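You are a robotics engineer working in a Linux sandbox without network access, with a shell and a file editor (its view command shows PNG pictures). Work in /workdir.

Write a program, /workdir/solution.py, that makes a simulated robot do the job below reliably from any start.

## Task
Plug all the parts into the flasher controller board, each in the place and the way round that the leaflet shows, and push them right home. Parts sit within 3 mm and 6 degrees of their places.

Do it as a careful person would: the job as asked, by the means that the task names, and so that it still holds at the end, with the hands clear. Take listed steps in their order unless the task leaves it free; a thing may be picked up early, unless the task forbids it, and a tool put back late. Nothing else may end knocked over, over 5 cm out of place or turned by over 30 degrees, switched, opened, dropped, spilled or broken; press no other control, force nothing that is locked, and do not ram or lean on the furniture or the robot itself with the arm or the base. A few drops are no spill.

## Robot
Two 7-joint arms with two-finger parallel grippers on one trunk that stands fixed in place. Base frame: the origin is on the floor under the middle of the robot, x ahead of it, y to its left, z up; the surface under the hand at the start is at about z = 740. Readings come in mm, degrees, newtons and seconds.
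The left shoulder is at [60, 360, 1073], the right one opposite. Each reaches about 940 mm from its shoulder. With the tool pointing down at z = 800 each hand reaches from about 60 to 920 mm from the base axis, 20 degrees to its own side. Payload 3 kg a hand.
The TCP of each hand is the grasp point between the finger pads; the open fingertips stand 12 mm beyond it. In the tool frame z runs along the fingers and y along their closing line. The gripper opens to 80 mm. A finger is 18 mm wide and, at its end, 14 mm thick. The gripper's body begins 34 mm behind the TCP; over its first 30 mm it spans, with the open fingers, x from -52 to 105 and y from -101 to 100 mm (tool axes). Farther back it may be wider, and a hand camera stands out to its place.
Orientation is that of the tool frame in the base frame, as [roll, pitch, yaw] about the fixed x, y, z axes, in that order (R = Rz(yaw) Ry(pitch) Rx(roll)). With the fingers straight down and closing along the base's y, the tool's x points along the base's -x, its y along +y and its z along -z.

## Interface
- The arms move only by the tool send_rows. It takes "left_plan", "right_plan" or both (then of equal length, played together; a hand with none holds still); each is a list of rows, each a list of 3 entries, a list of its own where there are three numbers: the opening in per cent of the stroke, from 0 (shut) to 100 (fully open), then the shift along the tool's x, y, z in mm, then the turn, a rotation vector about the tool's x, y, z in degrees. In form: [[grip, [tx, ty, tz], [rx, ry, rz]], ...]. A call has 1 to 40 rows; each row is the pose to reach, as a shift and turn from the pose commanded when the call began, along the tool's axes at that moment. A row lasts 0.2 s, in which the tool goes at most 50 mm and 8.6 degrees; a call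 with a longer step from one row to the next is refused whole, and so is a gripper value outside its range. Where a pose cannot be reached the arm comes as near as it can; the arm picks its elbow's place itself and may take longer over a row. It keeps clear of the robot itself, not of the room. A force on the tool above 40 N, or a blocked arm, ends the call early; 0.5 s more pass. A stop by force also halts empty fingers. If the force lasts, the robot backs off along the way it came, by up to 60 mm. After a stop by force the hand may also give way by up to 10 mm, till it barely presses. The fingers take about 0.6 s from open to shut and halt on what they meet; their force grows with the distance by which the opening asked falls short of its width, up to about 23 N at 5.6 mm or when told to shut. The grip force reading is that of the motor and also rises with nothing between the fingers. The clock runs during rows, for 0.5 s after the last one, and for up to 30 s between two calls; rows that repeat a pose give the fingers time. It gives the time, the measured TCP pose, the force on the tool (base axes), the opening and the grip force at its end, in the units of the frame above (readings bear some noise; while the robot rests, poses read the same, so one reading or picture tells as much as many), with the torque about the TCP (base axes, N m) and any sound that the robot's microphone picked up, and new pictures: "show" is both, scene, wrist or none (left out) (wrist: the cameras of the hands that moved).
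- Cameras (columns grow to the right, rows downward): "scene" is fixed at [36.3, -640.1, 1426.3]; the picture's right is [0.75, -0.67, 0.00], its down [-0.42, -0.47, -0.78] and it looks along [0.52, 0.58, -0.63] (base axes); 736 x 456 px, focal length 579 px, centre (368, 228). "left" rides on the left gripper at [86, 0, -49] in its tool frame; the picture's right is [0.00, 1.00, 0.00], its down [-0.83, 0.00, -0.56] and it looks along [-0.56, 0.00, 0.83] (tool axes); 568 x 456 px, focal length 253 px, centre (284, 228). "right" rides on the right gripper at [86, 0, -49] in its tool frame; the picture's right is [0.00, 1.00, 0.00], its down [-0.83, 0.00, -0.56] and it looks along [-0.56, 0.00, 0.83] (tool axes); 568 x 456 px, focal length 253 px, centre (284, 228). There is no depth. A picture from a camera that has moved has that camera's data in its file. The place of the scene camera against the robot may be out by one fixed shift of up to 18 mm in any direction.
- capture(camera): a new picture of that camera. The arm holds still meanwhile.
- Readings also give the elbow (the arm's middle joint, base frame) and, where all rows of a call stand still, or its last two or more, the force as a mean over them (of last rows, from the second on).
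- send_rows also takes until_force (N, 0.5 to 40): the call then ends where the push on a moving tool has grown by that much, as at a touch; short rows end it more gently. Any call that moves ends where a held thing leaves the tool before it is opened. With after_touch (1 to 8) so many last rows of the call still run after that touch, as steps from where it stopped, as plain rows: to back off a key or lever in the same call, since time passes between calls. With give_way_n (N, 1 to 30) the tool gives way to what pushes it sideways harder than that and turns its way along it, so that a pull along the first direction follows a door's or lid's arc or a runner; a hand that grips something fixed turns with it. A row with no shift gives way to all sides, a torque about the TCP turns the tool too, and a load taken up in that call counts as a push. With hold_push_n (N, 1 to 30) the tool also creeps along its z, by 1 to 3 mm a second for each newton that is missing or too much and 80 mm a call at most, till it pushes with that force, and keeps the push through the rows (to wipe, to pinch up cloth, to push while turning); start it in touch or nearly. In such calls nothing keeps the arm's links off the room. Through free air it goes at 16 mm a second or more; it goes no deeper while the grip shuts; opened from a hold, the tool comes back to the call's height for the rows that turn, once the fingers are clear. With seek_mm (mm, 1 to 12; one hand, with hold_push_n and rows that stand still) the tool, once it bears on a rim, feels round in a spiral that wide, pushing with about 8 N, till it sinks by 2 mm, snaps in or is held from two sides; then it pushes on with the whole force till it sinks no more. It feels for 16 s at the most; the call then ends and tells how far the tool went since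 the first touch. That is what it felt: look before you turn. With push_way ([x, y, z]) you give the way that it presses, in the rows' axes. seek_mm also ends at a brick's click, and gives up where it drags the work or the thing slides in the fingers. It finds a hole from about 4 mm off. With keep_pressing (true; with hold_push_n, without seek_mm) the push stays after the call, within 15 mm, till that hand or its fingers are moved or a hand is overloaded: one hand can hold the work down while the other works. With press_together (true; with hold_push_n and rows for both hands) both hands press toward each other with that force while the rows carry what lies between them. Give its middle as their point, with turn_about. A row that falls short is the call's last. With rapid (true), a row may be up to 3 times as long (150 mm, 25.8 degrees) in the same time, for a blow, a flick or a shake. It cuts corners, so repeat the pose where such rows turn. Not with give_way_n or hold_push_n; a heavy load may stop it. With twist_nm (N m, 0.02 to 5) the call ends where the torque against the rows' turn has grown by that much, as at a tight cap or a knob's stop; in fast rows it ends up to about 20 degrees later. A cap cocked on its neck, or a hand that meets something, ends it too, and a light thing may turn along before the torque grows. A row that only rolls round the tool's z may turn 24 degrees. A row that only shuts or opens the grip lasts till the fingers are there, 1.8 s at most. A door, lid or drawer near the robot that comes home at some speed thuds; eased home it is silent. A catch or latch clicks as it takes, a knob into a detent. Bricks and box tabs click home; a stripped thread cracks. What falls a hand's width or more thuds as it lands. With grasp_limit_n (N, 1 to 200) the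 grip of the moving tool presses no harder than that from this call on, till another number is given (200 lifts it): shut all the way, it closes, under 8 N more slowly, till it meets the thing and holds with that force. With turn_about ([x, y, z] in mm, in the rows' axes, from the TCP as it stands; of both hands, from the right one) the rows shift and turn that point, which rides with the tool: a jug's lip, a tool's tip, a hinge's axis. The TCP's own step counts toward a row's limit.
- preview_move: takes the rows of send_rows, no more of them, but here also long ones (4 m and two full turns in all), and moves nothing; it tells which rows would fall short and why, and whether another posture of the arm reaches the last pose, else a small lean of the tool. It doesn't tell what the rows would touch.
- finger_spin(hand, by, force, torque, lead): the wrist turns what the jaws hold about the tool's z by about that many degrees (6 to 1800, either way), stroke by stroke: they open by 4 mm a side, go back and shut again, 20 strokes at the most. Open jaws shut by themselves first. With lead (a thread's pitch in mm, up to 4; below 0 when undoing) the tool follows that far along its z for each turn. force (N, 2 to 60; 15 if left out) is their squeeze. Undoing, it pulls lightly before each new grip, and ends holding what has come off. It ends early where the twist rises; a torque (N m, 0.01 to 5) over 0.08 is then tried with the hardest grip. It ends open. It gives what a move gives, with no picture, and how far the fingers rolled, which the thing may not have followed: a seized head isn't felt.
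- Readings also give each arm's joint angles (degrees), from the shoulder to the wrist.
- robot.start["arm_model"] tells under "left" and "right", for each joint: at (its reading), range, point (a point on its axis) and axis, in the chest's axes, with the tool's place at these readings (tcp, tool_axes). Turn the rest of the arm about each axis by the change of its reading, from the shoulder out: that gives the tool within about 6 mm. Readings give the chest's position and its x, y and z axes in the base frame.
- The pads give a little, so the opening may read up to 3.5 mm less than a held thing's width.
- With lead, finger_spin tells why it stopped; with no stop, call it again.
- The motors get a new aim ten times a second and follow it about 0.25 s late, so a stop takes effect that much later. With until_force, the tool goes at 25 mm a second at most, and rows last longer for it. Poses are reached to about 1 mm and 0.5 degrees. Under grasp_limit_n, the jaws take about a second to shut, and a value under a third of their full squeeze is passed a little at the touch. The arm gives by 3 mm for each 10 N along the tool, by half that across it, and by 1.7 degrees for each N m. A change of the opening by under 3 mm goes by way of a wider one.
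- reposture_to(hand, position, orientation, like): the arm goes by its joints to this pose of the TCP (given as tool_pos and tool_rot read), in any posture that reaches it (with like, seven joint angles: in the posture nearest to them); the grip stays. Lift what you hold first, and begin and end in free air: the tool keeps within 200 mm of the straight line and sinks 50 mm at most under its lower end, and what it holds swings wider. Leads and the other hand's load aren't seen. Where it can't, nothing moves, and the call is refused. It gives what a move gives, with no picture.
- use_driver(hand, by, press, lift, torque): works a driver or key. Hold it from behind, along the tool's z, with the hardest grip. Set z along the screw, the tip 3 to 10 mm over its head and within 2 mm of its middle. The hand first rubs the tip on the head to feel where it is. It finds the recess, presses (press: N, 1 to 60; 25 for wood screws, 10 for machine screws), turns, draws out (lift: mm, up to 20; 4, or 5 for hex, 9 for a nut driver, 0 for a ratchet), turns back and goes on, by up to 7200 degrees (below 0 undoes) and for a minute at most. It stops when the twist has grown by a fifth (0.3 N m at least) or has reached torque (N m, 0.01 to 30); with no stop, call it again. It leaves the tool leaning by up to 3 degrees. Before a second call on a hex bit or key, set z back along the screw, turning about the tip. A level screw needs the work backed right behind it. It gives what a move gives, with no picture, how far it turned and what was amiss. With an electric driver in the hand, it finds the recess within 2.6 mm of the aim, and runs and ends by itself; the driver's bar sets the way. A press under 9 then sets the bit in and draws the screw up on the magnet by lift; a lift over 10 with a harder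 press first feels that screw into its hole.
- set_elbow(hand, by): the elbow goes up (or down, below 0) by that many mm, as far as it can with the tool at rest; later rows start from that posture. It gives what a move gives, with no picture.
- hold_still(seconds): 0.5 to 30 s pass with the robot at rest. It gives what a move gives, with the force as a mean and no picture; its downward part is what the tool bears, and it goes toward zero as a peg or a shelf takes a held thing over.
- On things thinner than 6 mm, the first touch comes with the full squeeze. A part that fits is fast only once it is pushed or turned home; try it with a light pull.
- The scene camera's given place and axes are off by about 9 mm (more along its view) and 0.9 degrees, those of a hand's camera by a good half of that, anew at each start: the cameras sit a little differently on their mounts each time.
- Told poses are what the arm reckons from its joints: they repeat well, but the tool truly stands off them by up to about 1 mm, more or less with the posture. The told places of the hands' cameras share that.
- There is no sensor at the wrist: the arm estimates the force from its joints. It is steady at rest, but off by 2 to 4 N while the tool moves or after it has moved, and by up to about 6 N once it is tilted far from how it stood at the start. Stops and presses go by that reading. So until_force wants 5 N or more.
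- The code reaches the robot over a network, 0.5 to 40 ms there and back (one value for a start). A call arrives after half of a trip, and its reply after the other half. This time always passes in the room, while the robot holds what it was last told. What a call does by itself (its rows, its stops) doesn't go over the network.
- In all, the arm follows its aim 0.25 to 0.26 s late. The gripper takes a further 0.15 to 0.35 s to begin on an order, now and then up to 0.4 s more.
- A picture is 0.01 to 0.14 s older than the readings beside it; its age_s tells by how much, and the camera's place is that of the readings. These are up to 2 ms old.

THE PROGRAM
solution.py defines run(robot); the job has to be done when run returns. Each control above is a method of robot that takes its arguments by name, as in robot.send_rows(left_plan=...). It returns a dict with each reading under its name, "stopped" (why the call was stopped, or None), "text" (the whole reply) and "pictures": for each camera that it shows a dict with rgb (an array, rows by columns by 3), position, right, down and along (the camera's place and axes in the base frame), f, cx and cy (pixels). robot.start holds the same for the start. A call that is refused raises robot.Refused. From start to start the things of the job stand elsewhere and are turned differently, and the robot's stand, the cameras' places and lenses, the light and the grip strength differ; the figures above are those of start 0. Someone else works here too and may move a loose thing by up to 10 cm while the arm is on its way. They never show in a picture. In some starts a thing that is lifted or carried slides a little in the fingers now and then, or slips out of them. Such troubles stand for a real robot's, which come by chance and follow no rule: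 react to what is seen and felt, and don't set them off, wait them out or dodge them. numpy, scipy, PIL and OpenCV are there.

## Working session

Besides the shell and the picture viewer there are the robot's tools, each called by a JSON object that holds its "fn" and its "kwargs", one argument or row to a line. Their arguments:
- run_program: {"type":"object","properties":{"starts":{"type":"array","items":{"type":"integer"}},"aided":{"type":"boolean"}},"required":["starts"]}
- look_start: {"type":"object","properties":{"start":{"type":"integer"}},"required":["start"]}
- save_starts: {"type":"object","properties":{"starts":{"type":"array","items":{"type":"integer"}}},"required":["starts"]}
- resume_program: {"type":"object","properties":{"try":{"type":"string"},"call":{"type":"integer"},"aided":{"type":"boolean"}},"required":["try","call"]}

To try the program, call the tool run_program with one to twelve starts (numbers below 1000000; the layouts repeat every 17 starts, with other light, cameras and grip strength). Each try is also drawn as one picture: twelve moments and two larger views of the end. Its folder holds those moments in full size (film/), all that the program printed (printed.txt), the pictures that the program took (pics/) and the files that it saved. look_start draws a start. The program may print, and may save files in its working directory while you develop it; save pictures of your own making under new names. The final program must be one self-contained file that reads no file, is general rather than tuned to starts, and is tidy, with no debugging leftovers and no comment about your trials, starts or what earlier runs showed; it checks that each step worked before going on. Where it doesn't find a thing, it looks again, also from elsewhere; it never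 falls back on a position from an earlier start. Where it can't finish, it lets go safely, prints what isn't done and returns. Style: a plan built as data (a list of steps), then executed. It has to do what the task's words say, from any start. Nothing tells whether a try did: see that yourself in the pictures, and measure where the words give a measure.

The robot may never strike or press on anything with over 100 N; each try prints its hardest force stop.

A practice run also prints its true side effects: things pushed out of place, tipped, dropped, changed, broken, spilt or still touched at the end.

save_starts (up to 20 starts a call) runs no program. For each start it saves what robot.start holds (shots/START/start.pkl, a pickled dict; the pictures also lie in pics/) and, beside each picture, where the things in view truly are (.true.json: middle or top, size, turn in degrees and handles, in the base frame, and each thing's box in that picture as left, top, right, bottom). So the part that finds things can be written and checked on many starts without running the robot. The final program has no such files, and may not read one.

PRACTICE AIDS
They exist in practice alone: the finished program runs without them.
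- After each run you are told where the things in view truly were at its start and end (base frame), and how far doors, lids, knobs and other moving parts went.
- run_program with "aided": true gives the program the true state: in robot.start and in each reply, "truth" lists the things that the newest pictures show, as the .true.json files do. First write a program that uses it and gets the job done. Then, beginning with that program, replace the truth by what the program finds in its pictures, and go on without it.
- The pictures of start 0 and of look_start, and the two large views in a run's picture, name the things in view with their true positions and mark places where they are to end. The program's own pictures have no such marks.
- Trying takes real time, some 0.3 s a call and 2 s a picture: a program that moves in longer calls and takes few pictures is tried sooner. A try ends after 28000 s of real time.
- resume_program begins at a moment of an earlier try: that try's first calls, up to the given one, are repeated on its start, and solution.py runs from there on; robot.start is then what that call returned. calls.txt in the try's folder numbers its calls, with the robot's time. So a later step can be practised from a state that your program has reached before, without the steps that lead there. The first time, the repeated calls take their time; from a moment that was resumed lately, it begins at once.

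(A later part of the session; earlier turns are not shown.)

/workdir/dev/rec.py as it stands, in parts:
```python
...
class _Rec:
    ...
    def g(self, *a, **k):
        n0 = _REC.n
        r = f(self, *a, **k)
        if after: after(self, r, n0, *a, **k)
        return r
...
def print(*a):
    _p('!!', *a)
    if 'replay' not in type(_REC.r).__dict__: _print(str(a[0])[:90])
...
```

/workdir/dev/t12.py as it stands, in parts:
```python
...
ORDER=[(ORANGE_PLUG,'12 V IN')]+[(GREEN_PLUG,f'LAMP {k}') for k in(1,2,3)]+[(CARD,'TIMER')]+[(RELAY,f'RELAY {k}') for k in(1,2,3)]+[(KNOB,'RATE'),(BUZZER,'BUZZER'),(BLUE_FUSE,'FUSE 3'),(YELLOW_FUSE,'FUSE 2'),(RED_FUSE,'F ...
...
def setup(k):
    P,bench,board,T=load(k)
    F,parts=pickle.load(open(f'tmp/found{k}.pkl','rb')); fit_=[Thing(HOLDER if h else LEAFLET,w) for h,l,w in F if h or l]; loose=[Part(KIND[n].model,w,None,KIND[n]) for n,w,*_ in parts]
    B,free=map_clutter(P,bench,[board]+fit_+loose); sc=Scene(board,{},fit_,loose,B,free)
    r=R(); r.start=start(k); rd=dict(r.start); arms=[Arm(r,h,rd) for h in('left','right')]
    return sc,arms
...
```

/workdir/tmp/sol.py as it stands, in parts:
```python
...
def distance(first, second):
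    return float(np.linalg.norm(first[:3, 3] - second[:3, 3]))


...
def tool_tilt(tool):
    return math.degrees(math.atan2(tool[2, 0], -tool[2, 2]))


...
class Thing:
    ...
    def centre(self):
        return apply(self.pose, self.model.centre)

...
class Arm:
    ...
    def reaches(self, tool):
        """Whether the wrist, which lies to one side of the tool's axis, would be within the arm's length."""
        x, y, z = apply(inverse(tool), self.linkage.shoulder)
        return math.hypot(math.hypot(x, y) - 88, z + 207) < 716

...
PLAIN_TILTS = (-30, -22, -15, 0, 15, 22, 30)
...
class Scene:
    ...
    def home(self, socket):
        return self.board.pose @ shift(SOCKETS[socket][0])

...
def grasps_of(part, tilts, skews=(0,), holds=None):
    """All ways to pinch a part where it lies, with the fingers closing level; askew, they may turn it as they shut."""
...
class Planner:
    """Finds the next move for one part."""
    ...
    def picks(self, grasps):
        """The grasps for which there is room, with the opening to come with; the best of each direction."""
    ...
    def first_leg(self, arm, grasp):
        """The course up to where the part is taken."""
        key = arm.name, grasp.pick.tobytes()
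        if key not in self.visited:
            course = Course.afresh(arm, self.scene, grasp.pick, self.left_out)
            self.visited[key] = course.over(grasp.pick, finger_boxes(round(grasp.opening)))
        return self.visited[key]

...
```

```bash
cd /workdir; for k in 5 6 11; do grep "FUSE\|!!" runs/013_start$k/printed.txt | cut -c1-130; echo; done; ls shots | head -30; ls shots/11/pics
```

```text
[228] FUSE 3 [419. 277. 742.] up 0.0 l>(33,42|0,-46 w19+9)
[246] FUSE 2 [ 580. -127.  742.] up 0.0 r~(-268,-0|20,-0 w24+9)
yellow fuse for FUSE 2: the fingers shut to 18.5 mm
[256] FUSE 2 [ 581. -127.  742.] up 0.0 r~(83,-15|10,-15 w22+9)
[278] FUSE 2 [438. -83. 742.] up 0.0 l>(-81,48|0,-40 w19+9)
[297] FUSE 1 [404.  90. 742.] up 0.0 l~(-107,-0|0,-0 w19+9)
red fuse for FUSE 1: the left arm was held up: stopped in row 1 (left hand): the held thing left the tool; the commanded pose is n
[318] FUSE 1 [373. 179. 742.] up 0.0 l~(7,-0|-0,1 w19+9)
[335] FUSE 1 [437. 175. 742.] up 0.0 r>(-180,45|0,-43 w19+9)

[228] FUSE 3 [404.  57. 742.] up 0.0 l~(-4,-0|-270,-0 w19+9)
blue fuse for FUSE 3: the left arm was held up: stopped in row 2 (left hand): the held thing left the tool; the commanded pose is 
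[245] FUSE 3 [397.  56. 742.] up 0.0 l~(-182,-0|-90,-0 w19+9)
[261] FUSE 3 [677. 318. 742.] up 0.0 l>(-90,-30|-180,58 w19+9)
[277] FUSE 2 [ 535. -193.  742.] up 0.0 r~(-74,-0|-45,-0 w19+9)
[294] FUSE 2 [391. -50. 743.] up 0.1 r>(-45,42|-0,-45 w19+9)
[310] FUSE 1 [637. 237. 742.] up 0.0 l~(-170,-0|-90,0 w19+9)
[330] FUSE 1 [391. 286. 742.] up 0.0 r>(89,-30|-180,59 w19+9)

[260] FUSE 3 [576. 168. 743.] up 0.0 l~(-11,-0|-135,-0 w19+9)
[277] FUSE 3 [535.  78. 743.] up 0.0 l>(-133,45|0,-43 w19+9)
[296] FUSE 2 [806. -32. 743.] up 0.0 r~(-193,15|40,15 w25+9)
yellow fuse for FUSE 2: the fingers shut to 20.9 mm
[306] FUSE 2 [804. -33. 742.] up 0.0 r~(-173,15|-30,15 w25+9)
yellow fuse for FUSE 2: the fingers shut to 0.0 mm
[315] FUSE 2 [805. -35. 743.] up 0.0 r~(67,-15|75,-15 w25+9)
yellow fuse for FUSE 2: it isn't where it was
[322] FUSE 2 [780. -48. 743.] up 0.0 r~(-173,-0|45,-0 w19+9)
[338] FUSE 2 [517. -50. 743.] up 0.0 l>(-135,45|0,-44 w19+9)
[356] FUSE 1 [838. 311. 743.] up 0.0 l~(-106,-0|0,0 w19+9)
[372] FUSE 1 [535. 175. 743.] up 0.0 l>(0,-30|-180,58 w19+9)

0
1
10
11
12
13
14
15
16
2
3
4
5
6
7
8
9
000_left.json
000_left.png
000_left.true.json
000_right.json
000_right.png
000_right.true.json
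000_scene.json
000_scene.png
000_scene.true.json
```

View /workdir/runs/013_start11/pics/000_scene.png

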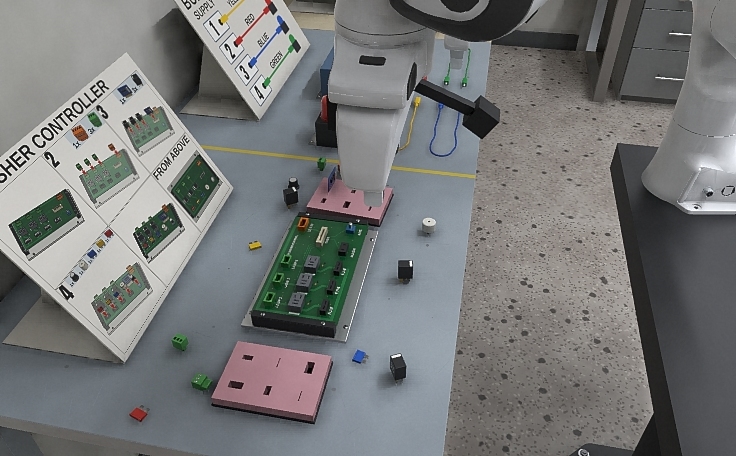

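```bash
cd /workdir; cat > dev/u6.py <<'E'
from t12 import *
for k in range(17):
    sc,arms=setup(k); out=f'{k}:'
    for kind,socket in ORDER:
        c=[p for p in sc.loose if p.kind is kind]
        if not c: continue
        part=min(c,key=lambda p:distance(p.pose,sc.home(socket)))
        def sq(sc):
            P=Planner(sc,arms,part,socket,[]); G=P.picks(list(grasps_of(part,PLAIN_TILTS)))
            return [(round(tool_tilt(g.pick)),round(g.worth,1)) for g in G if any(a.reaches(g.pick) and P.first_leg(a,g) for a in arms)]
        now=sq(sc)
        if len(now)<2 or max(w for _,w in now)<14: out+=f'\n  {kind.name} {part.centre.round()} late {now} early {sq(replace(sc,placed={}))}'
        sc.loose.remove(part); sc.placed[socket]=kind
    print(out,flush=True)
E
timeout 570 python3 dev/u6.py
```

```text
0:
  blue fuse [411. -74. 743.] late [(0, np.float64(13.2)), (0, np.float64(13.3)), (-15, np.float64(12.3)), (15, np.float64(12.3)), (15, np.float64(11.2)), (-22, np.float64(11.7)), (22, np.float64(11.7)), (30, np.float64(11.1)), (-30, np.float64(10.6))] early [(0, np.float64(13.3)), (0, np.float64(13.3)), (-15, np.float64(12.3)), (15, np.float64(12.3)), (15, np.float64(11.2)), (-15, np.float64(10.4)), (-22, np.float64(11.7)), (22, np.float64(11.7)), (30, np.float64(11.1)), (-30, np.float64(10.6))]
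  yellow fuse [ 408. -195.  743.] late [(0, np.float64(13.2)), (0, np.float64(13.6)), (15, np.float64(12.2)), (15, np.float64(12.2)), (-15, np.float64(12.2)), (22, np.float64(11.3)), (22, np.float64(11.6)), (30, np.float64(9.3)), (30, np.float64(11.0))] early [(0, np.float64(13.6)), (0, np.float64(13.6)), (15, np.float64(12.2)), (15, np.float64(12.2)), (-15, np.float64(12.2)), (22, np.float64(11.3)), (22, np.float64(11.6)), (30, np.float64(9.4)), (30, np.float64(11.0))]
  red fuse [630. 158. 742.] late [(0, np.float64(13.6)), (0, np.float64(13.6)), (15, np.float64(12.2)), (-15, np.float64(12.2)), (-15, np.float64(11.8)), (15, np.float64(11.9)), (-22, np.float64(10.5)), (22, np.float64(11.3)), (22, np.float64(11.5)), (-22, np.float64(9.9)), (30, np.float64(10.5)), (30, np.float64(10.9))] early [(0, np.float64(13.6)), (0, np.float64(13.6)), (15, np.float64(12.2)), (-15, np.float64(12.2)), (-15, np.float64(11.8)), (15, np.float64(11.9)), (-22, np.float64(10.5)), (22, np.float64(11.3)), (22, np.float64(11.5)), (-22, np.float64(9.9)), (30, np.float64(10.5)), (30, np.float64(10.9))]
1:
  blue fuse [839.  84. 742.] late [(15, np.float64(12.3)), (22, np.float64(11.7)), (30, np.float64(11.0))] early [(15, np.float64(12.3)), (22, np.float64(11.7)), (30, np.float64(11.1))]
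  yellow fuse [ 687. -142.  742.] late [(0, np.float64(12.0)), (0, np.float64(13.1)), (15, np.float64(9.7)), (-15, np.float64(12.1)), (15, np.float64(12.1)), (-22, np.float64(10.7)), (22, np.float64(11.5)), (30, np.float64(10.5))] early [(0, np.float64(13.4)), (0, np.float64(13.4)), (-15, np.float64(9.8)), (15, np.float64(11.0)), (-15, np.float64(12.1)), (15, np.float64(12.1)), (22, np.float64(10.0)), (-22, np.float64(10.7)), (22, np.float64(11.5)), (30, np.float64(10.5))]
  red fuse [815. 203. 742.] late [(0, np.float64(12.5)), (0, np.float64(12.5)), (15, np.float64(11.6)), (-15, np.float64(11.6)), (-22, np.float64(10.9)), (22, np.float64(10.9))] early [(0, np.float64(12.5)), (0, np.float64(12.5)), (15, np.float64(11.6)), (-15, np.float64(11.6)), (-22, np.float64(10.9)), (22, np.float64(10.9))]
2:
  blue fuse [649. 404. 743.] late [(0, np.float64(13.6)), (15, np.float64(12.2)), (-15, np.float64(12.2)), (22, np.float64(11.6)), (-22, np.float64(11.5)), (30, np.float64(11.0)), (-30, np.float64(10.4))] early [(0, np.float64(13.6)), (15, np.float64(12.2)), (-15, np.float64(12.2)), (22, np.float64(11.6)), (-22, np.float64(11.5)), (30, np.float64(11.0)), (-30, np.float64(10.4))]
  yellow fuse [351.   8. 743.] late [(0, np.float64(13.6)), (0, np.float64(13.6)), (-15, np.float64(12.3)), (15, np.float64(12.3)), (15, np.float64(12.2)), (-15, np.float64(12.2)), (-22, np.float64(11.6)), (22, np.float64(11.6)), (22, np.float64(11.6)), (-30, np.float64(10.4)), (30, np.float64(10.4)), (30, np.float64(11.0))] early [(0, np.float64(13.6)), (0, np.float64(13.6)), (-15, np.float64(12.3)), (15, np.float64(12.3)), (15, np.float64(12.2)), (-15, np.float64(12.2)), (-22, np.float64(11.6)), (22, np.float64(11.6)), (22, np.float64(11.6)), (-30, np.float64(10.4)), (30, np.float64(10.4)), (30, np.float64(11.0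))]
  red fuse [490. 375. 743.] late [(0, np.float64(12.9)), (0, np.float64(12.9)), (15, np.float64(11.2)), (-15, np.float64(11.2)), (15, np.float64(11.9)), (-15, np.float64(11.9)), (-22, np.float64(10.7)), (22, np.float64(10.7)), (22, np.float64(11.1)), (-22, np.float64(10.3)), (-30, np.float64(9.9)), (30, np.float64(10.4)), (30, np.float64(10.0))] early [(0, np.float64(12.9)), (0, np.float64(12.9)), (15, np.float64(11.2)), (-15, np.float64(11.2)), (15, np.float64(11.9)), (-15, np.float64(11.9)), (-22, np.float64(10.7)), (22, np.float64(10.7)), (22, np.float64(11.1)), (-22, np.float64(10.3)), (-30, np.float64(9.9)), (30, np.float64(10.4)), (30, np.float64(10.0))]
3:
  blue fuse [ 554. -134.  742.] late [(0, np.float64(13.6)), (0, np.float64(13.1)), (15, np.float64(11.7)), (-15, np.float64(12.2)), (15, np.float64(12.2)), (22, np.float64(10.2)), (22, np.float64(11.5)), (-22, np.float64(11.5)), (30, np.float64(11.0)), (-30, np.float64(10.4))] early [(0, np.float64(13.6)), (0, np.float64(13.6)), (15, np.float64(11.7)), (-15, np.float64(12.2)), (15, np.float64(12.2)), (-15, np.float64(10.5)), (22, np.float64(10.2)), (22, np.float64(11.5)), (-22, np.float64(11.5)), (30, np.float64(11.0)), (-30, np.float64(10.4))]
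  yellow fuse [809. -92. 742.] late [(0, np.float64(13.3)), (0, np.float64(13.3)), (15, np.float64(11.4)), (22, np.float64(10.6))] early [(0, np.float64(13.3)), (0, np.float64(13.6)), (-15, np.float64(11.2)), (15, np.float64(12.0)), (22, np.float64(10.7))]
  red fuse [836. -45. 742.] late [] early []
4:
  blue fuse [454. 346. 742.] late [(0, np.float64(13.6)), (0, np.float64(13.6)), (-15, np.float64(12.3)), (15, np.float64(12.3)), (15, np.float64(12.2)), (-15, np.float64(12.2)), (-22, np.float64(10.9)), (22, np.float64(11.7)), (-22, np.float64(11.6)), (22, np.float64(11.6)), (30, np.float64(10.8)), (30, np.float64(11.0)), (-30, np.float64(10.5))] early [(0, np.float64(13.6)), (0, np.float64(13.6)), (-15, np.float64(12.3)), (15, np.float64(12.3)), (15, np.float64(12.2)), (-15, np.float64(12.2)), (-22, np.float64(10.9)), (22, np.float64(11.7)), (-22, np.float64(11.6)), (22, np.float64(11.6)), (30, np.float64(10.8)), (30, np.float64(11.0)), (-30, np.float64(10.5))]
  yellow fuse [433. -54. 742.] late [(0, np.float64(13.6)), (0, np.float64(13.6)), (-15, np.float64(12.2)), (15, np.float64(12.2)), (15, np.float64(12.2)), (-15, np.float64(12.2)), (-22, np.float64(11.2)), (22, np.float64(11.3)), (22, np.float64(11.6)), (-22, np.float64(11.6)), (30, np.float64(10.1)), (30, np.float64(11.0)), (-30, np.float64(10.5))] early [(0, np.float64(13.6)), (0, np.float64(13.6)), (-15, np.float64(12.3)), (15, np.float64(12.3)), (15, np.float64(12.2)), (-15, np.float64(12.2)), (-22, np.float64(11.2)), (22, np.float64(11.5)), (22, np.float64(11.6)), (-22, np.float64(11.6)), (30, np.float64(10.1)), (30, np.float64(11.0)), (-30, np.float64(10.5))]
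  red fuse [419. 192. 742.] late [(0, np.float64(13.6)), (0, np.float64(13.6)), (-15, np.float64(12.3)), (15, np.float64(12.3)), (15, np.float64(12.2)), (-15, np.float64(12.2)), (-22, np.float64(11.5)), (22, np.float64(11.5)), (-22, np.float64(11.2)), (22, np.float64(11.2)), (30, np.float64(10.4)), (-30, np.float64(10.4)), (30, np.float64(10.1)), (-30, np.float64(10.1))] early [(0, np.float64(13.6)), (0, np.float64(13.6)), (-15, np.float64(12.3)), (15, np.float64(12.3)), (15, np.float64(12.2)), (-15, np.float64(12.2)), (-22, np.float64(11.5)), (22, np.float64(11.5)), (-22, np.float64(11.2)), (22, np.float64(11.2)), (30, np.float64(10.4)), (-30, np.float64(10.4)), (30, np.float64(10.1)), (-30, np.float64(10.1))]
5:
  blue fuse [419. 276. 742.] late [(0, np.float64(13.6)), (0, np.float64(13.6)), (-15, np.float64(12.2)), (15, np.float64(12.2)), (15, np.float64(12.2)), (-15, np.float64(12.2)), (-22, np.float64(11.7)), (22, np.float64(11.7)), (22, np.float64(11.6)), (-22, np.float64(11.6)), (-30, np.float64(10.5)), (30, np.float64(11.1)), (30, np.float64(11.0)), (-30, np.float64(10.5))] early [(0, np.float64(13.6)), (0, np.float64(13.6)), (-15, np.float64(12.2)), (15, np.float64(12.2)), (15, np.float64(12.2)), (-15, np.float64(12.2)), (-22, np.float64(11.7)), (22, np.float64(11.7)), (22, np.float64(11.6)), (-22, np.float64(11.6)), (-30, np.float64(10.5)), (30, np.float64(11.1)), (30, np.float64(11.0)), (-30, np.float64(10.5))]
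  yellow fuse [ 581. -127.  742.] late [] early []
  red fuse [404.  90. 742.] late [(0, np.float64(13.1)), (0, np.float64(13.1)), (-15, np.float64(11.9)), (15, np.float64(12.2)), (-22, np.float64(11.5)), (22, np.float64(11.5)), (-30, np.float64(10.4)), (30, np.float64(10.4))] early [(0, np.float64(13.1)), (0, np.float64(13.1)), (-15, np.float64(11.9)), (15, np.float64(12.2)), (-22, np.float64(11.5)), (22, np.float64(11.5)), (-30, np.float64(10.4)), (30, np.float64(10.4))]
6:
  green plug [550. 262. 752.] late [] early []
  blue fuse [404.  56. 743.] late [(0, np.float64(13.2)), (0, np.float64(13.6)), (15, np.float64(12.1)), (-15, np.float64(12.2)), (15, np.float64(12.2)), (-22, np.float64(11.6)), (22, np.float64(11.6)), (22, np.float64(10.5)), (30, np.float64(11.0))] early [(0, np.float64(13.6)), (0, np.float64(13.6)), (-15, np.float64(11.6)), (15, np.float64(12.3)), (-15, np.float64(12.2)), (15, np.float64(12.2)), (22, np.float64(11.5)), (-22, np.float64(11.6)), (22, np.float64(11.6)), (30, np.float64(11.0))]
  yellow fuse [ 535. -194.  743.] late [(0, np.float64(13.6)), (-15, np.float64(12.2)), (-22, np.float64(10.7)), (30, np.float64(10.4))] early [(0, np.float64(13.6)), (-15, np.float64(12.2)), (-22, np.float64(10.7)), (30, np.float64(10.4))]
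  red fuse [637. 237. 743.] late [(0, np.float64(12.9)), (15, np.float64(12.2)), (22, np.float64(11.5)), (30, np.float64(11.0))] early [(0, np.float64(13.6)), (0, np.float64(13.6)), (15, np.float64(11.8)), (15, np.float64(12.2)), (22, np.float64(11.5)), (30, np.float64(11.0)), (22, np.float64(8.4))]
7:
  green plug [782.  60. 751.] late [] early []
  blue fuse [ 631. -187.  742.] late [] early []
  yellow fuse [595. -17. 742.] late [(0, np.float64(12.2)), (0, np.float64(12.2)), (15, np.float64(12.1)), (-15, np.float64(12.1)), (22, np.float64(11.6)), (-22, np.float64(11.6)), (30, np.float64(11.0)), (-30, np.float64(10.4))] early [(0, np.float64(13.2)), (0, np.float64(13.2)), (15, np.float64(11.2)), (-15, np.float64(11.2)), (15, np.float64(12.2)), (-15, np.float64(12.2)), (22, np.float64(11.6)), (-22, np.float64(11.6)), (30, np.float64(11.0)), (-30, np.float64(10.4))]
  red fuse [563.  77. 742.] late [(0, np.float64(13.6)), (0, np.float64(13.6)), (-15, np.float64(12.2)), (15, np.float64(12.2)), (-15, np.float64(12.2)), (15, np.float64(12.2)), (-22, np.float64(11.7)), (22, np.float64(11.7)), (22, np.float64(11.5)), (-22, np.float64(10.7)), (-30, np.float64(10.5)), (30, np.float64(11.0)), (30, np.float64(11.0))] early [(0, np.float64(13.6)), (0, np.float64(13.6)), (-15, np.float64(12.2)), (15, np.float64(12.2)), (-15, np.float64(12.2)), (15, np.float64(12.2)), (-22, np.float64(11.7)), (22, np.float64(11.7)), (22, np.float64(11.5)), (-22, np.float64(10.7)), (-30, np.float64(10.5)), (30, np.float64(11.0)), (30, np.float64(11.0))]
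8:
  blue fuse [656. 193. 742.] late [] early []
  yellow fuse [ 399. -107.  742.] late [(0, np.float64(13.6)), (0, np.float64(13.6)), (-15, np.float64(12.2)), (15, np.float64(12.2)), (-15, np.float64(12.2)), (15, np.float64(12.2)), (22, np.float64(11.7)), (-22, np.float64(11.3)), (22, np.float64(11.6)), (-30, np.float64(10.0)), (30, np.float64(11.1)), (30, np.float64(11.0))] early [(0, np.float64(13.6)), (0, np.float64(13.6)), (-15, np.float64(12.2)), (15, np.float64(12.2)), (-15, np.float64(12.2)), (15, np.float64(12.2)), (22, np.float64(11.7)), (-22, np.float64(11.3)), (22, np.float64(11.6)), (-30, np.float64(10.0)), (30, np.float64(11.1)), (30, np.float64(11.0))]
  red fuse [420. 248. 743.] late [(15, np.float64(10.8)), (-15, np.float64(10.8)), (22, np.float64(9.9)), (-22, np.float64(9.9))] early [(0, np.float64(13.1)), (0, np.float64(13.1)), (-15, np.float64(11.1)), (15, np.float64(11.1)), (15, np.float64(11.2)), (-15, np.float64(11.2)), (22, np.float64(9.9)), (-22, np.float64(9.9))]
9:
  blue fuse [438. 227. 742.] late [(0, np.float64(13.6)), (0, np.float64(13.6)), (-15, np.float64(12.3)), (15, np.float64(12.3)), (15, np.float64(12.2)), (-15, np.float64(12.2)), (-22, np.float64(11.7)), (22, np.float64(11.7)), (22, np.float64(11.6)), (-22, np.float64(11.6)), (-30, np.float64(10.5)), (30, np.float64(11.1)), (30, np.float64(11.0)), (-30, np.float64(10.5))] early [(0, np.float64(13.6)), (0, np.float64(13.6)), (-15, np.float64(12.3)), (15, np.float64(12.3)), (15, np.float64(12.2)), (-15, np.float64(12.2)), (-22, np.float64(11.7)), (22, np.float64(11.7)), (22, np.float64(11.6)), (-22, np.float64(11.6)), (-30, np.float64(10.5)), (30, np.float64(11.1)), (30, np.float64(11.0)), (-30, np.float64(10.5))]
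  yellow fuse [499. -78. 743.] late [(0, np.float64(13.6)), (0, np.float64(13.2)), (-15, np.float64(12.2)), (15, np.float64(12.2)), (15, np.float64(12.2)), (-22, np.float64(11.7)), (22, np.float64(11.7)), (22, np.float64(11.5)), (-30, np.float64(10.5)), (30, np.float64(11.0)), (30, np.float64(10.8))] early [(0, np.float64(13.6)), (0, np.float64(13.6)), (-15, np.float64(12.2)), (15, np.float64(12.2)), (15, np.float64(12.2)), (-22, np.float64(11.7)), (22, np.float64(11.7)), (22, np.float64(11.5)), (-30, np.float64(10.5)), (30, np.float64(11.0)), (30, np.float64(10.8))]
  red fuse [440. 167. 742.] late [(0, np.float64(13.6)), (0, np.float64(13.6)), (-15, np.float64(12.2)), (15, np.float64(12.2)), (15, np.float64(12.2)), (-15, np.float64(12.2)), (-22, np.float64(11.7)), (22, np.float64(11.7)), (-22, np.float64(11.6)), (22, np.float64(11.6)), (-30, np.float64(10.5)), (30, np.float64(11.1)), (30, np.float64(11.0)), (-30, np.float64(10.4))] early [(0, np.float64(13.6)), (0, np.float64(13.6)), (-15, np.float64(12.2)), (15, np.float64(12.2)), (15, np.float64(12.2)), (-15, np.float64(12.2)), (-22, np.float64(11.7)), (22, np.float64(11.7)), (-22, np.float64(11.6)), (22, np.float64(11.6)), (-30, np.float64(10.5)), (30, np.float64(11.1)), (30, np.float64(11.0)), (-30, np.float64(10.4))]
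10:
  green plug [679. 116. 748.] late [] early []
  blue fuse [526. 121. 742.] late [(0, np.float64(13.2)), (0, np.float64(13.2)), (-15, np.float64(11.2)), (15, np.float64(11.2)), (15, np.float64(12.2)), (-15, np.float64(12.2)), (22, np.float64(11.6)), (-22, np.float64(11.6)), (30, np.float64(11.0)), (-30, np.float64(10.5))] early [(0, np.float64(13.2)), (0, np.float64(13.2)), (-15, np.float64(11.2)), (15, np.float64(11.2)), (15, np.float64(12.2)), (-15, np.float64(12.2)), (22, np.float64(11.6)), (-22, np.float64(11.6)), (30, np.float64(11.0)), (-30, np.float64(10.5))]
  yellow fuse [ 399. -293.  742.] late [(0, np.float64(13.6)), (0, np.float64(13.6)), (-15, np.float64(12.3)), (15, np.float64(12.3)), (-15, np.float64(12.2)), (15, np.float64(12.2)), (22, np.float64(11.7)), (-22, np.float64(11.7)), (22, np.float64(11.6)), (-22, np.float64(11.6)), (-30, np.float64(10.5)), (30, np.float64(11.1)), (30, np.float64(11.0)), (-30, np.float64(10.5))] early [(0, np.float64(13.6)), (0, np.float64(13.6)), (-15, np.float64(12.3)), (15, np.float64(12.3)), (-15, np.float64(12.2)), (15, np.float64(12.2)), (22, np.float64(11.7)), (-22, np.float64(11.7)), (22, np.float64(11.6)), (-22, np.float64(11.6)), (-30, np.float64(10.5)), (30, np.float64(11.1)), (30, np.float64(11.0)), (-30, np.float64(10.5))]
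  red fuse [ 774. -132.  742.] late [(0, np.float64(13.3)), (0, np.float64(13.2)), (15, np.float64(12.2)), (22, np.float64(11.5)), (30, np.float64(10.8))] early [(0, np.float64(13.3)), (0, np.float64(13.6)), (15, np.float64(12.2)), (22, np.float64(11.5)), (-15, np.float64(9.8)), (30, np.float64(10.8))]
11:
  blue fuse [576. 167. 743.] late [(0, np.float64(13.4)), (0, np.float64(13.6)), (-15, np.float64(11.6)), (15, np.float64(12.3)), (15, np.float64(12.2)), (-15, np.float64(12.2)), (22, np.float64(11.3)), (-22, np.float64(11.6)), (22, np.float64(11.6)), (30, np.float64(11.0)), (-30, np.float64(10.5))] early [(0, np.float64(13.6)), (0, np.float64(13.6)), (-15, np.float64(11.6)), (15, np.float64(12.3)), (15, np.float64(12.2)), (-15, np.float64(12.2)), (22, np.float64(11.3)), (-22, np.float64(11.6)), (22, np.float64(11.6)), (30, np.float64(11.0)), (-30, np.float64(10.5))]
  yellow fuse [805. -32. 743.] late [] early [(22, np.float64(10.1)), (15, np.float64(10.1))]
  red fuse [839. 310. 743.] late [(0, np.float64(13.2)), (0, np.float64(13.2)), (15, np.float64(12.2)), (-15, np.float64(12.2)), (15, np.float64(10.5)), (-15, np.float64(10.5))] early [(0, np.float64(13.2)), (0, np.float64(13.2)), (15, np.float64(12.2)), (-15, np.float64(12.2)), (15, np.float64(10.5)), (-15, np.float64(10.5))]
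12:
  green plug [563. -68. 752.] late [(-22, np.float64(12.2)), (22, np.float64(13.2)), (15, np.float64(13.8)), (-15, np.float64(13.5)), (30, np.float64(13.2)), (-30, np.float64(10.8)), (-15, np.float64(10.6)), (15, np.float64(10.6))] early [(-22, np.float64(12.2)), (22, np.float64(13.2)), (15, np.float64(14.1)), (-15, np.float64(13.5)), (30, np.float64(13.2)), (-30, np.float64(10.8)), (-15, np.float64(11.5)), (15, np.float64(11.5)), (22, np.float64(10.6)), (-22, np.float64(9.2))]
  blue fuse [720.  34. 742.] late [(0, np.float64(13.2)), (0, np.float64(12.3)), (15, np.float64(12.2)), (15, np.float64(12.2)), (22, np.float64(11.1)), (22, np.float64(11.6)), (30, np.float64(9.0))] early [(0, np.float64(13.6)), (0, np.float64(12.3)), (-15, np.float64(10.9)), (15, np.float64(12.2)), (15, np.float64(12.2)), (22, np.float64(11.5)), (22, np.float64(11.6)), (30, np.float64(9.3))]
  yellow fuse [ 433. -116.  743.] late [(0, np.float64(13.6)), (0, np.float64(13.6)), (-15, np.float64(12.1)), (15, np.float64(12.3)), (-15, np.float64(12.2)), (15, np.float64(12.2)), (22, np.float64(11.7)), (22, np.float64(11.6)), (-22, np.float64(11.6)), (-22, np.float64(9.9)), (30, np.float64(11.1)), (30, np.float64(11.0))] early [(0, np.float64(13.6)), (0, np.float64(13.6)), (-15, np.float64(12.1)), (15, np.float64(12.3)), (-15, np.float64(12.2)), (15, np.float64(12.2)), (22, np.float64(11.7)), (22, np.float64(11.6)), (-22, np.float64(11.6)), (-22, np.float64(9.9)), (30, np.float64(11.1)), (30, np.float64(11.0))]
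  red fuse [472. 317. 742.] late [(0, np.float64(13.6)), (0, np.float64(13.6)), (-15, np.float64(12.3)), (15, np.float64(12.3)), (-15, np.float64(12.2)), (15, np.float64(12.2)), (-22, np.float64(10.9)), (22, np.float64(11.7)), (-22, np.float64(11.6)), (22, np.float64(11.6)), (30, np.float64(11.0)), (-30, np.float64(10.5)), (30, np.float64(11.0))] early [(0, np.float64(13.6)), (0, np.float64(13.6)), (-15, np.float64(12.3)), (15, np.float64(12.3)), (-15, np.float64(12.2)), (15, np.float64(12.2)), (-22, np.float64(10.9)), (22, np.float64(11.7)), (-22, np.float64(11.6)), (22, np.float64(11.6)), (30, np.float64(11.0)), (-30, np.float64(10.5)), (30, np.float64(11.0))]
13:
  green plug [608. -74. 752.] late [(15, np.float64(13.9)), (-15, np.float64(13.9)), (-15, np.float64(13.4)), (15, np.float64(13.4)), (22, np.float64(13.0)), (-22, np.float64(12.5)), (30, np.float64(11.8)), (-22, np.float64(11.5)), (22, np.float64(11.5))] early [(-15, np.float64(15.7)), (15, np.float64(15.7)), (-22, np.float64(15.6)), (22, np.float64(15.6)), (-30, np.float64(14.7)), (30, np.float64(14.7)), (-15, np.float64(13.4)), (15, np.float64(13.4)), (22, np.float64(13.0)), (-22, np.float64(12.8)), (30, np.float64(11.8))]
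  blue fuse [602.  80. 742.] late [(0, np.float64(13.0)), (0, np.float64(12.2)), (15, np.float64(12.2)), (22, np.float64(11.5)), (30, np.float64(11.0))] early [(0, np.float64(13.6)), (0, np.float64(13.6)), (15, np.float64(11.7)), (15, np.float64(12.2)), (22, np.float64(11.5)), (30, np.float64(11.0))]
  yellow fuse [318.  -6. 742.] late [(0, np.float64(13.6)), (0, np.float64(13.6)), (15, np.float64(12.2)), (15, np.float64(12.2)), (-15, np.float64(12.2)), (22, np.float64(11.7)), (22, np.float64(11.6)), (30, np.float64(11.1))] early [(0, np.float64(13.6)), (0, np.float64(13.6)), (15, np.float64(12.2)), (-15, np.float64(11.7)), (15, np.float64(12.2)), (-15, np.float64(12.2)), (22, np.float64(11.7)), (22, np.float64(11.6)), (30, np.float64(11.1))]
  red fuse [337.  47. 742.] late [(0, np.float64(13.6)), (0, np.float64(13.6)), (-15, np.float64(12.2)), (15, np.float64(12.2)), (15, np.float64(12.2)), (22, np.float64(11.7)), (22, np.float64(11.5)), (30, np.float64(10.3))] early [(0, np.float64(13.6)), (0, np.float64(13.6)), (-15, np.float64(12.2)), (15, np.float64(12.2)), (15, np.float64(12.2)), (22, np.float64(11.7)), (22, np.float64(11.5)), (30, np.float64(10.3))]
14:
  blue fuse [755. 142. 742.] late [(0, np.float64(13.3)), (0, np.float64(13.6)), (15, np.float64(12.2)), (-15, np.float64(10.9)), (15, np.float64(12.2)), (22, np.float64(11.6)), (22, np.float64(11.5)), (30, np.float64(10.9))] early [(0, np.float64(13.6)), (0, np.float64(13.6)), (15, np.float64(12.2)), (-15, np.float64(10.9)), (15, np.float64(12.2)), (22, np.float64(11.6)), (22, np.float64(11.5)), (30, np.float64(10.9))]
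  yellow fuse [ 495. -187.  742.] late [(0, np.float64(13.6)), (0, np.float64(13.6)), (-15, np.float64(12.2)), (15, np.float64(12.2)), (15, np.float64(12.2)), (-15, np.float64(12.2)), (22, np.float64(11.7)), (-22, np.float64(11.7)), (-22, np.float64(10.7)), (22, np.float64(11.6)), (-30, np.float64(10.5)), (30, np.float64(11.1)), (30, np.float64(10.8))] early [(0, np.float64(13.6)), (0, np.float64(13.6)), (-15, np.float64(12.2)), (15, np.float64(12.2)), (15, np.float64(12.2)), (-15, np.float64(12.2)), (22, np.float64(11.7)), (-22, np.float64(11.7)), (-22, np.float64(10.7)), (22, np.float64(11.6)), (-30, np.float64(10.5)), (30, np.float64(11.1)), (30, np.float64(10.8))]
  red fuse [504. -84. 742.] late [(0, np.float64(13.1)), (0, np.float64(13.6)), (15, np.float64(12.2)), (-15, np.float64(12.2)), (15, np.float64(12.2)), (22, np.float64(11.7)), (-22, np.float64(11.7)), (22, np.float64(11.3)), (30, np.float64(11.1)), (-30, np.float64(10.5)), (30, np.float64(9.3))] early [(0, np.float64(13.6)), (0, np.float64(13.6)), (15, np.float64(12.2)), (-15, np.float64(12.2)), (15, np.float64(12.2)), (-15, np.float64(11.3)), (22, np.float64(11.7)), (-22, np.float64(11.7)), (22, np.float64(11.3)), (30, np.float64(11.1)), (-30, np.float64(10.5)), (30, np.float64(9.3))]
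15:
  blue fuse [568. 334. 742.] late [(0, np.float64(13.6)), (0, np.float64(13.6)), (-15, np.float64(12.2)), (15, np.float64(12.2)), (15, np.float64(12.2)), (-15, np.float64(12.2)), (-22, np.float64(11.5)), (22, np.float64(11.7)), (22, np.float64(11.6)), (-22, np.float64(11.6)), (30, np.float64(10.9)), (-30, np.float64(10.5)), (30, np.float64(11.0)), (-30, np.float64(10.5))] early [(0, np.float64(13.6)), (0, np.float64(13.6)), (-15, np.float64(12.2)), (15, np.float64(12.2)), (15, np.float64(12.2)), (-15, np.float64(12.2)), (-22, np.float64(11.5)), (22, np.float64(11.7)), (22, np.float64(11.6)), (-22, np.float64(11.6)), (30, np.float64(10.9)), (-30, np.float64(10.5)), (30, np.float64(11.0)), (-30, np.float64(10.5))]
  yellow fuse [466.  12. 743.] late [(15, np.float64(11.4)), (-15, np.float64(11.4)), (-22, np.float64(10.6)), (22, np.float64(10.6)), (30, np.float64(9.6)), (-30, np.float64(9.6))] early [(0, np.float64(13.3)), (0, np.float64(13.3)), (15, np.float64(11.6)), (-15, np.float64(11.6)), (15, np.float64(11.2)), (-15, np.float64(11.2)), (-22, np.float64(10.6)), (22, np.float64(10.6)), (30, np.float64(9.6)), (-30, np.float64(9.6))]
  red fuse [421.  55. 743.] late [(0, np.float64(13.5)), (0, np.float64(13.5)), (-15, np.float64(12.0)), (15, np.float64(12.0)), (15, np.float64(12.2)), (-15, np.float64(12.2)), (-22, np.float64(11.4)), (22, np.float64(11.4)), (22, np.float64(11.4)), (-22, np.float64(11.4)), (-30, np.float64(10.4)), (30, np.float64(10.4)), (30, np.float64(10.4)), (-30, np.float64(10.4))] early [(0, np.float64(13.5)), (0, np.float64(13.5)), (-15, np.float64(12.0)), (15, np.float64(12.0)), (15, np.float64(12.2)), (-15, np.float64(12.2)), (-22, np.float64(11.4)), (22, np.float64(11.4)), (22, np.float64(11.4)), (-22, np.float64(11.4)), (-30, np.float64(10.4)),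 (30, np.float64(10.4)), (30, np.float64(10.4)), (-30, np.float64(10.4))]
16:
  blue fuse [508. 137. 742.] late [(0, np.float64(13.3)), (0, np.float64(13.3)), (-15, np.float64(11.3)), (15, np.float64(11.3)), (-15, np.float64(11.3)), (15, np.float64(11.3)), (-22, np.float64(10.3)), (22, np.float64(10.3)), (-22, np.float64(10.4)), (22, np.float64(10.4)), (-30, np.float64(9.5)), (30, np.float64(9.5)), (30, np.float64(9.6))] early [(0, np.float64(13.3)), (0, np.float64(13.3)), (-15, np.float64(11.3)), (15, np.float64(11.3)), (-15, np.float64(11.3)), (15, np.float64(11.3)), (-22, np.float64(10.3)), (22, np.float64(10.3)), (-22, np.float64(10.4)), (22, np.float64(10.4)), (-30, np.float64(9.5)), (30, np.float64(9.5)), (30, np.float64(9.6))]
  yellow fuse [ 529. -268.  742.] late [(0, np.float64(13.6)), (0, np.float64(13.6)), (15, np.float64(12.2)), (-15, np.float64(12.2)), (15, np.float64(12.2)), (-15, np.float64(12.2)), (-22, np.float64(11.6)), (22, np.float64(11.6)), (-22, np.float64(11.5)), (22, np.float64(11.5)), (30, np.float64(11.0)), (-30, np.float64(10.4))] early [(0, np.float64(13.6)), (0, np.float64(13.6)), (15, np.float64(12.2)), (-15, np.float64(12.2)), (15, np.float64(12.2)), (-15, np.float64(12.2)), (-22, np.float64(11.6)), (22, np.float64(11.6)), (-22, np.float64(11.5)), (22, np.float64(11.5)), (30, np.float64(11.0)), (-30, np.float64(10.4))]
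  red fuse [449.  64. 742.] late [(0, np.float64(13.6)), (0, np.float64(13.6)), (-15, np.float64(12.3)), (15, np.float64(12.3)), (15, np.float64(12.3)), (-15, np.float64(12.3)), (-22, np.float64(11.7)), (22, np.float64(11.7)), (-22, np.float64(11.6)), (22, np.float64(11.6)), (-30, np.float64(10.4)), (30, np.float64(10.4)), (30, np.float64(11.0)), (-30, np.float64(10.5))] early [(0, np.float64(13.6)), (0, np.float64(13.6)), (-15, np.float64(12.3)), (15, np.float64(12.3)), (15, np.float64(12.3)), (-15, np.float64(12.3)), (-22, np.float64(11.7)), (22, np.float64(11.7)), (-22, np.float64(11.6)), (22, np.float64(11.6)), (-30, np.float64(10.4)), (30, np.float64(10.4)), (30, np.float64(11.0)), (-30, np.float64(10.5))]
```

```bash
cd /workdir; sed -n '/^CELL/,$p' src/e_scene.py | head -60
```

```text
CELL = 8.0
CELLS = np.stack(np.meshgrid(np.arange(150, 1200, CELL), np.arange(-850, 850, CELL)), -1)


def bare_bench(picture):
    """Which of a picture's coarse pixels show the bench, in light or shade, or the tape on it."""
    names = ("bench", "shadow", "tape")
    bare = picture.coarse_shares[..., [MATERIAL[name] for name in names]].sum(-1) > 0.5
    return np.float32(cv2.morphologyEx(np.uint8(bare), cv2.MORPH_CLOSE, np.ones((3, 3))))


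def map_clutter(pictures, bench, known):
    """Boxes round whatever else stands on the bench, and the cells where the bench is free.

    A place is empty if some picture shows the bench, or a known thing, through it.
    """
    level, heights = bench.pose[2, 3], np.array([0, 10, 25, 45, 70, 100, 135, 175])
    points = np.stack([np.dstack([CELLS, np.full(CELLS.shape[:2], level + height)]) for height in heights])
    views, bare, empty = np.zeros((3, *points.shape[:3]))
    for picture in pictures:
        pixels = np.stack(np.meshgrid(*(np.arange(0.5, side, 2) for side in picture.size)), -1)
        covered = cast(known, picture.eye, picture.rays(pixels[::2, ::2].reshape(-1, 2)))[1] >= 0
        covered = cv2.dilate(np.float32(covered).reshape(pixels[::2, ::2].shape[:2]), np.ones((5, 5)))
        pixels, seen = seen_at(picture, points)
        seen &= picture.rays(pixels)[..., 2] < -0.35
        views += seen
        through = seen & (sample(bare_bench(picture), pixels / 2) > 0.9)
        bare += through
        empty += through | (seen & (sample(covered, pixels / 4) > 0.9))
    free, sure = (cv2.morphologyEx(np.uint8(count[0] > 0.5 * views[0]), cv2.MORPH_OPEN, np.ones((5, 5))) for count in (empty, bare))
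    _, labels, stats, _ = cv2.connectedComponentsWithStats(free)
    outline = cv2.convexHull(cv2.findNonZero(sure * (labels == 1 + stats[1:, 4].argmax())))
    on_bench = cv2.erode(cv2.fillConvexPoly(np.zeros_like(free), outline, 1), np.ones((3, 3))) > 0
    layers = np.cumprod((empty == 0) & (views > 0) & on_bench, axis=0).sum(0)
    tops = np.where(layers > 1, np.r_[heights, 220][layers], 0)
    tops = tops[:len(tops) // 2 * 2, :tops.shape[1] // 2 * 2].reshape(len(tops) // 2, 2, -1, 2).max(axis=(1, 3))
    spans = [(*about(x, 2 * CELL), *about(y, 2 * CELL), level, level + tops[row, column])
             for row, column in np.argwhere(tops) for x, y in [CELLS[2 * row, 2 * column] + CELL / 2]]
    return Boxes.spanning(*spans), (free > 0) & on_bench
```

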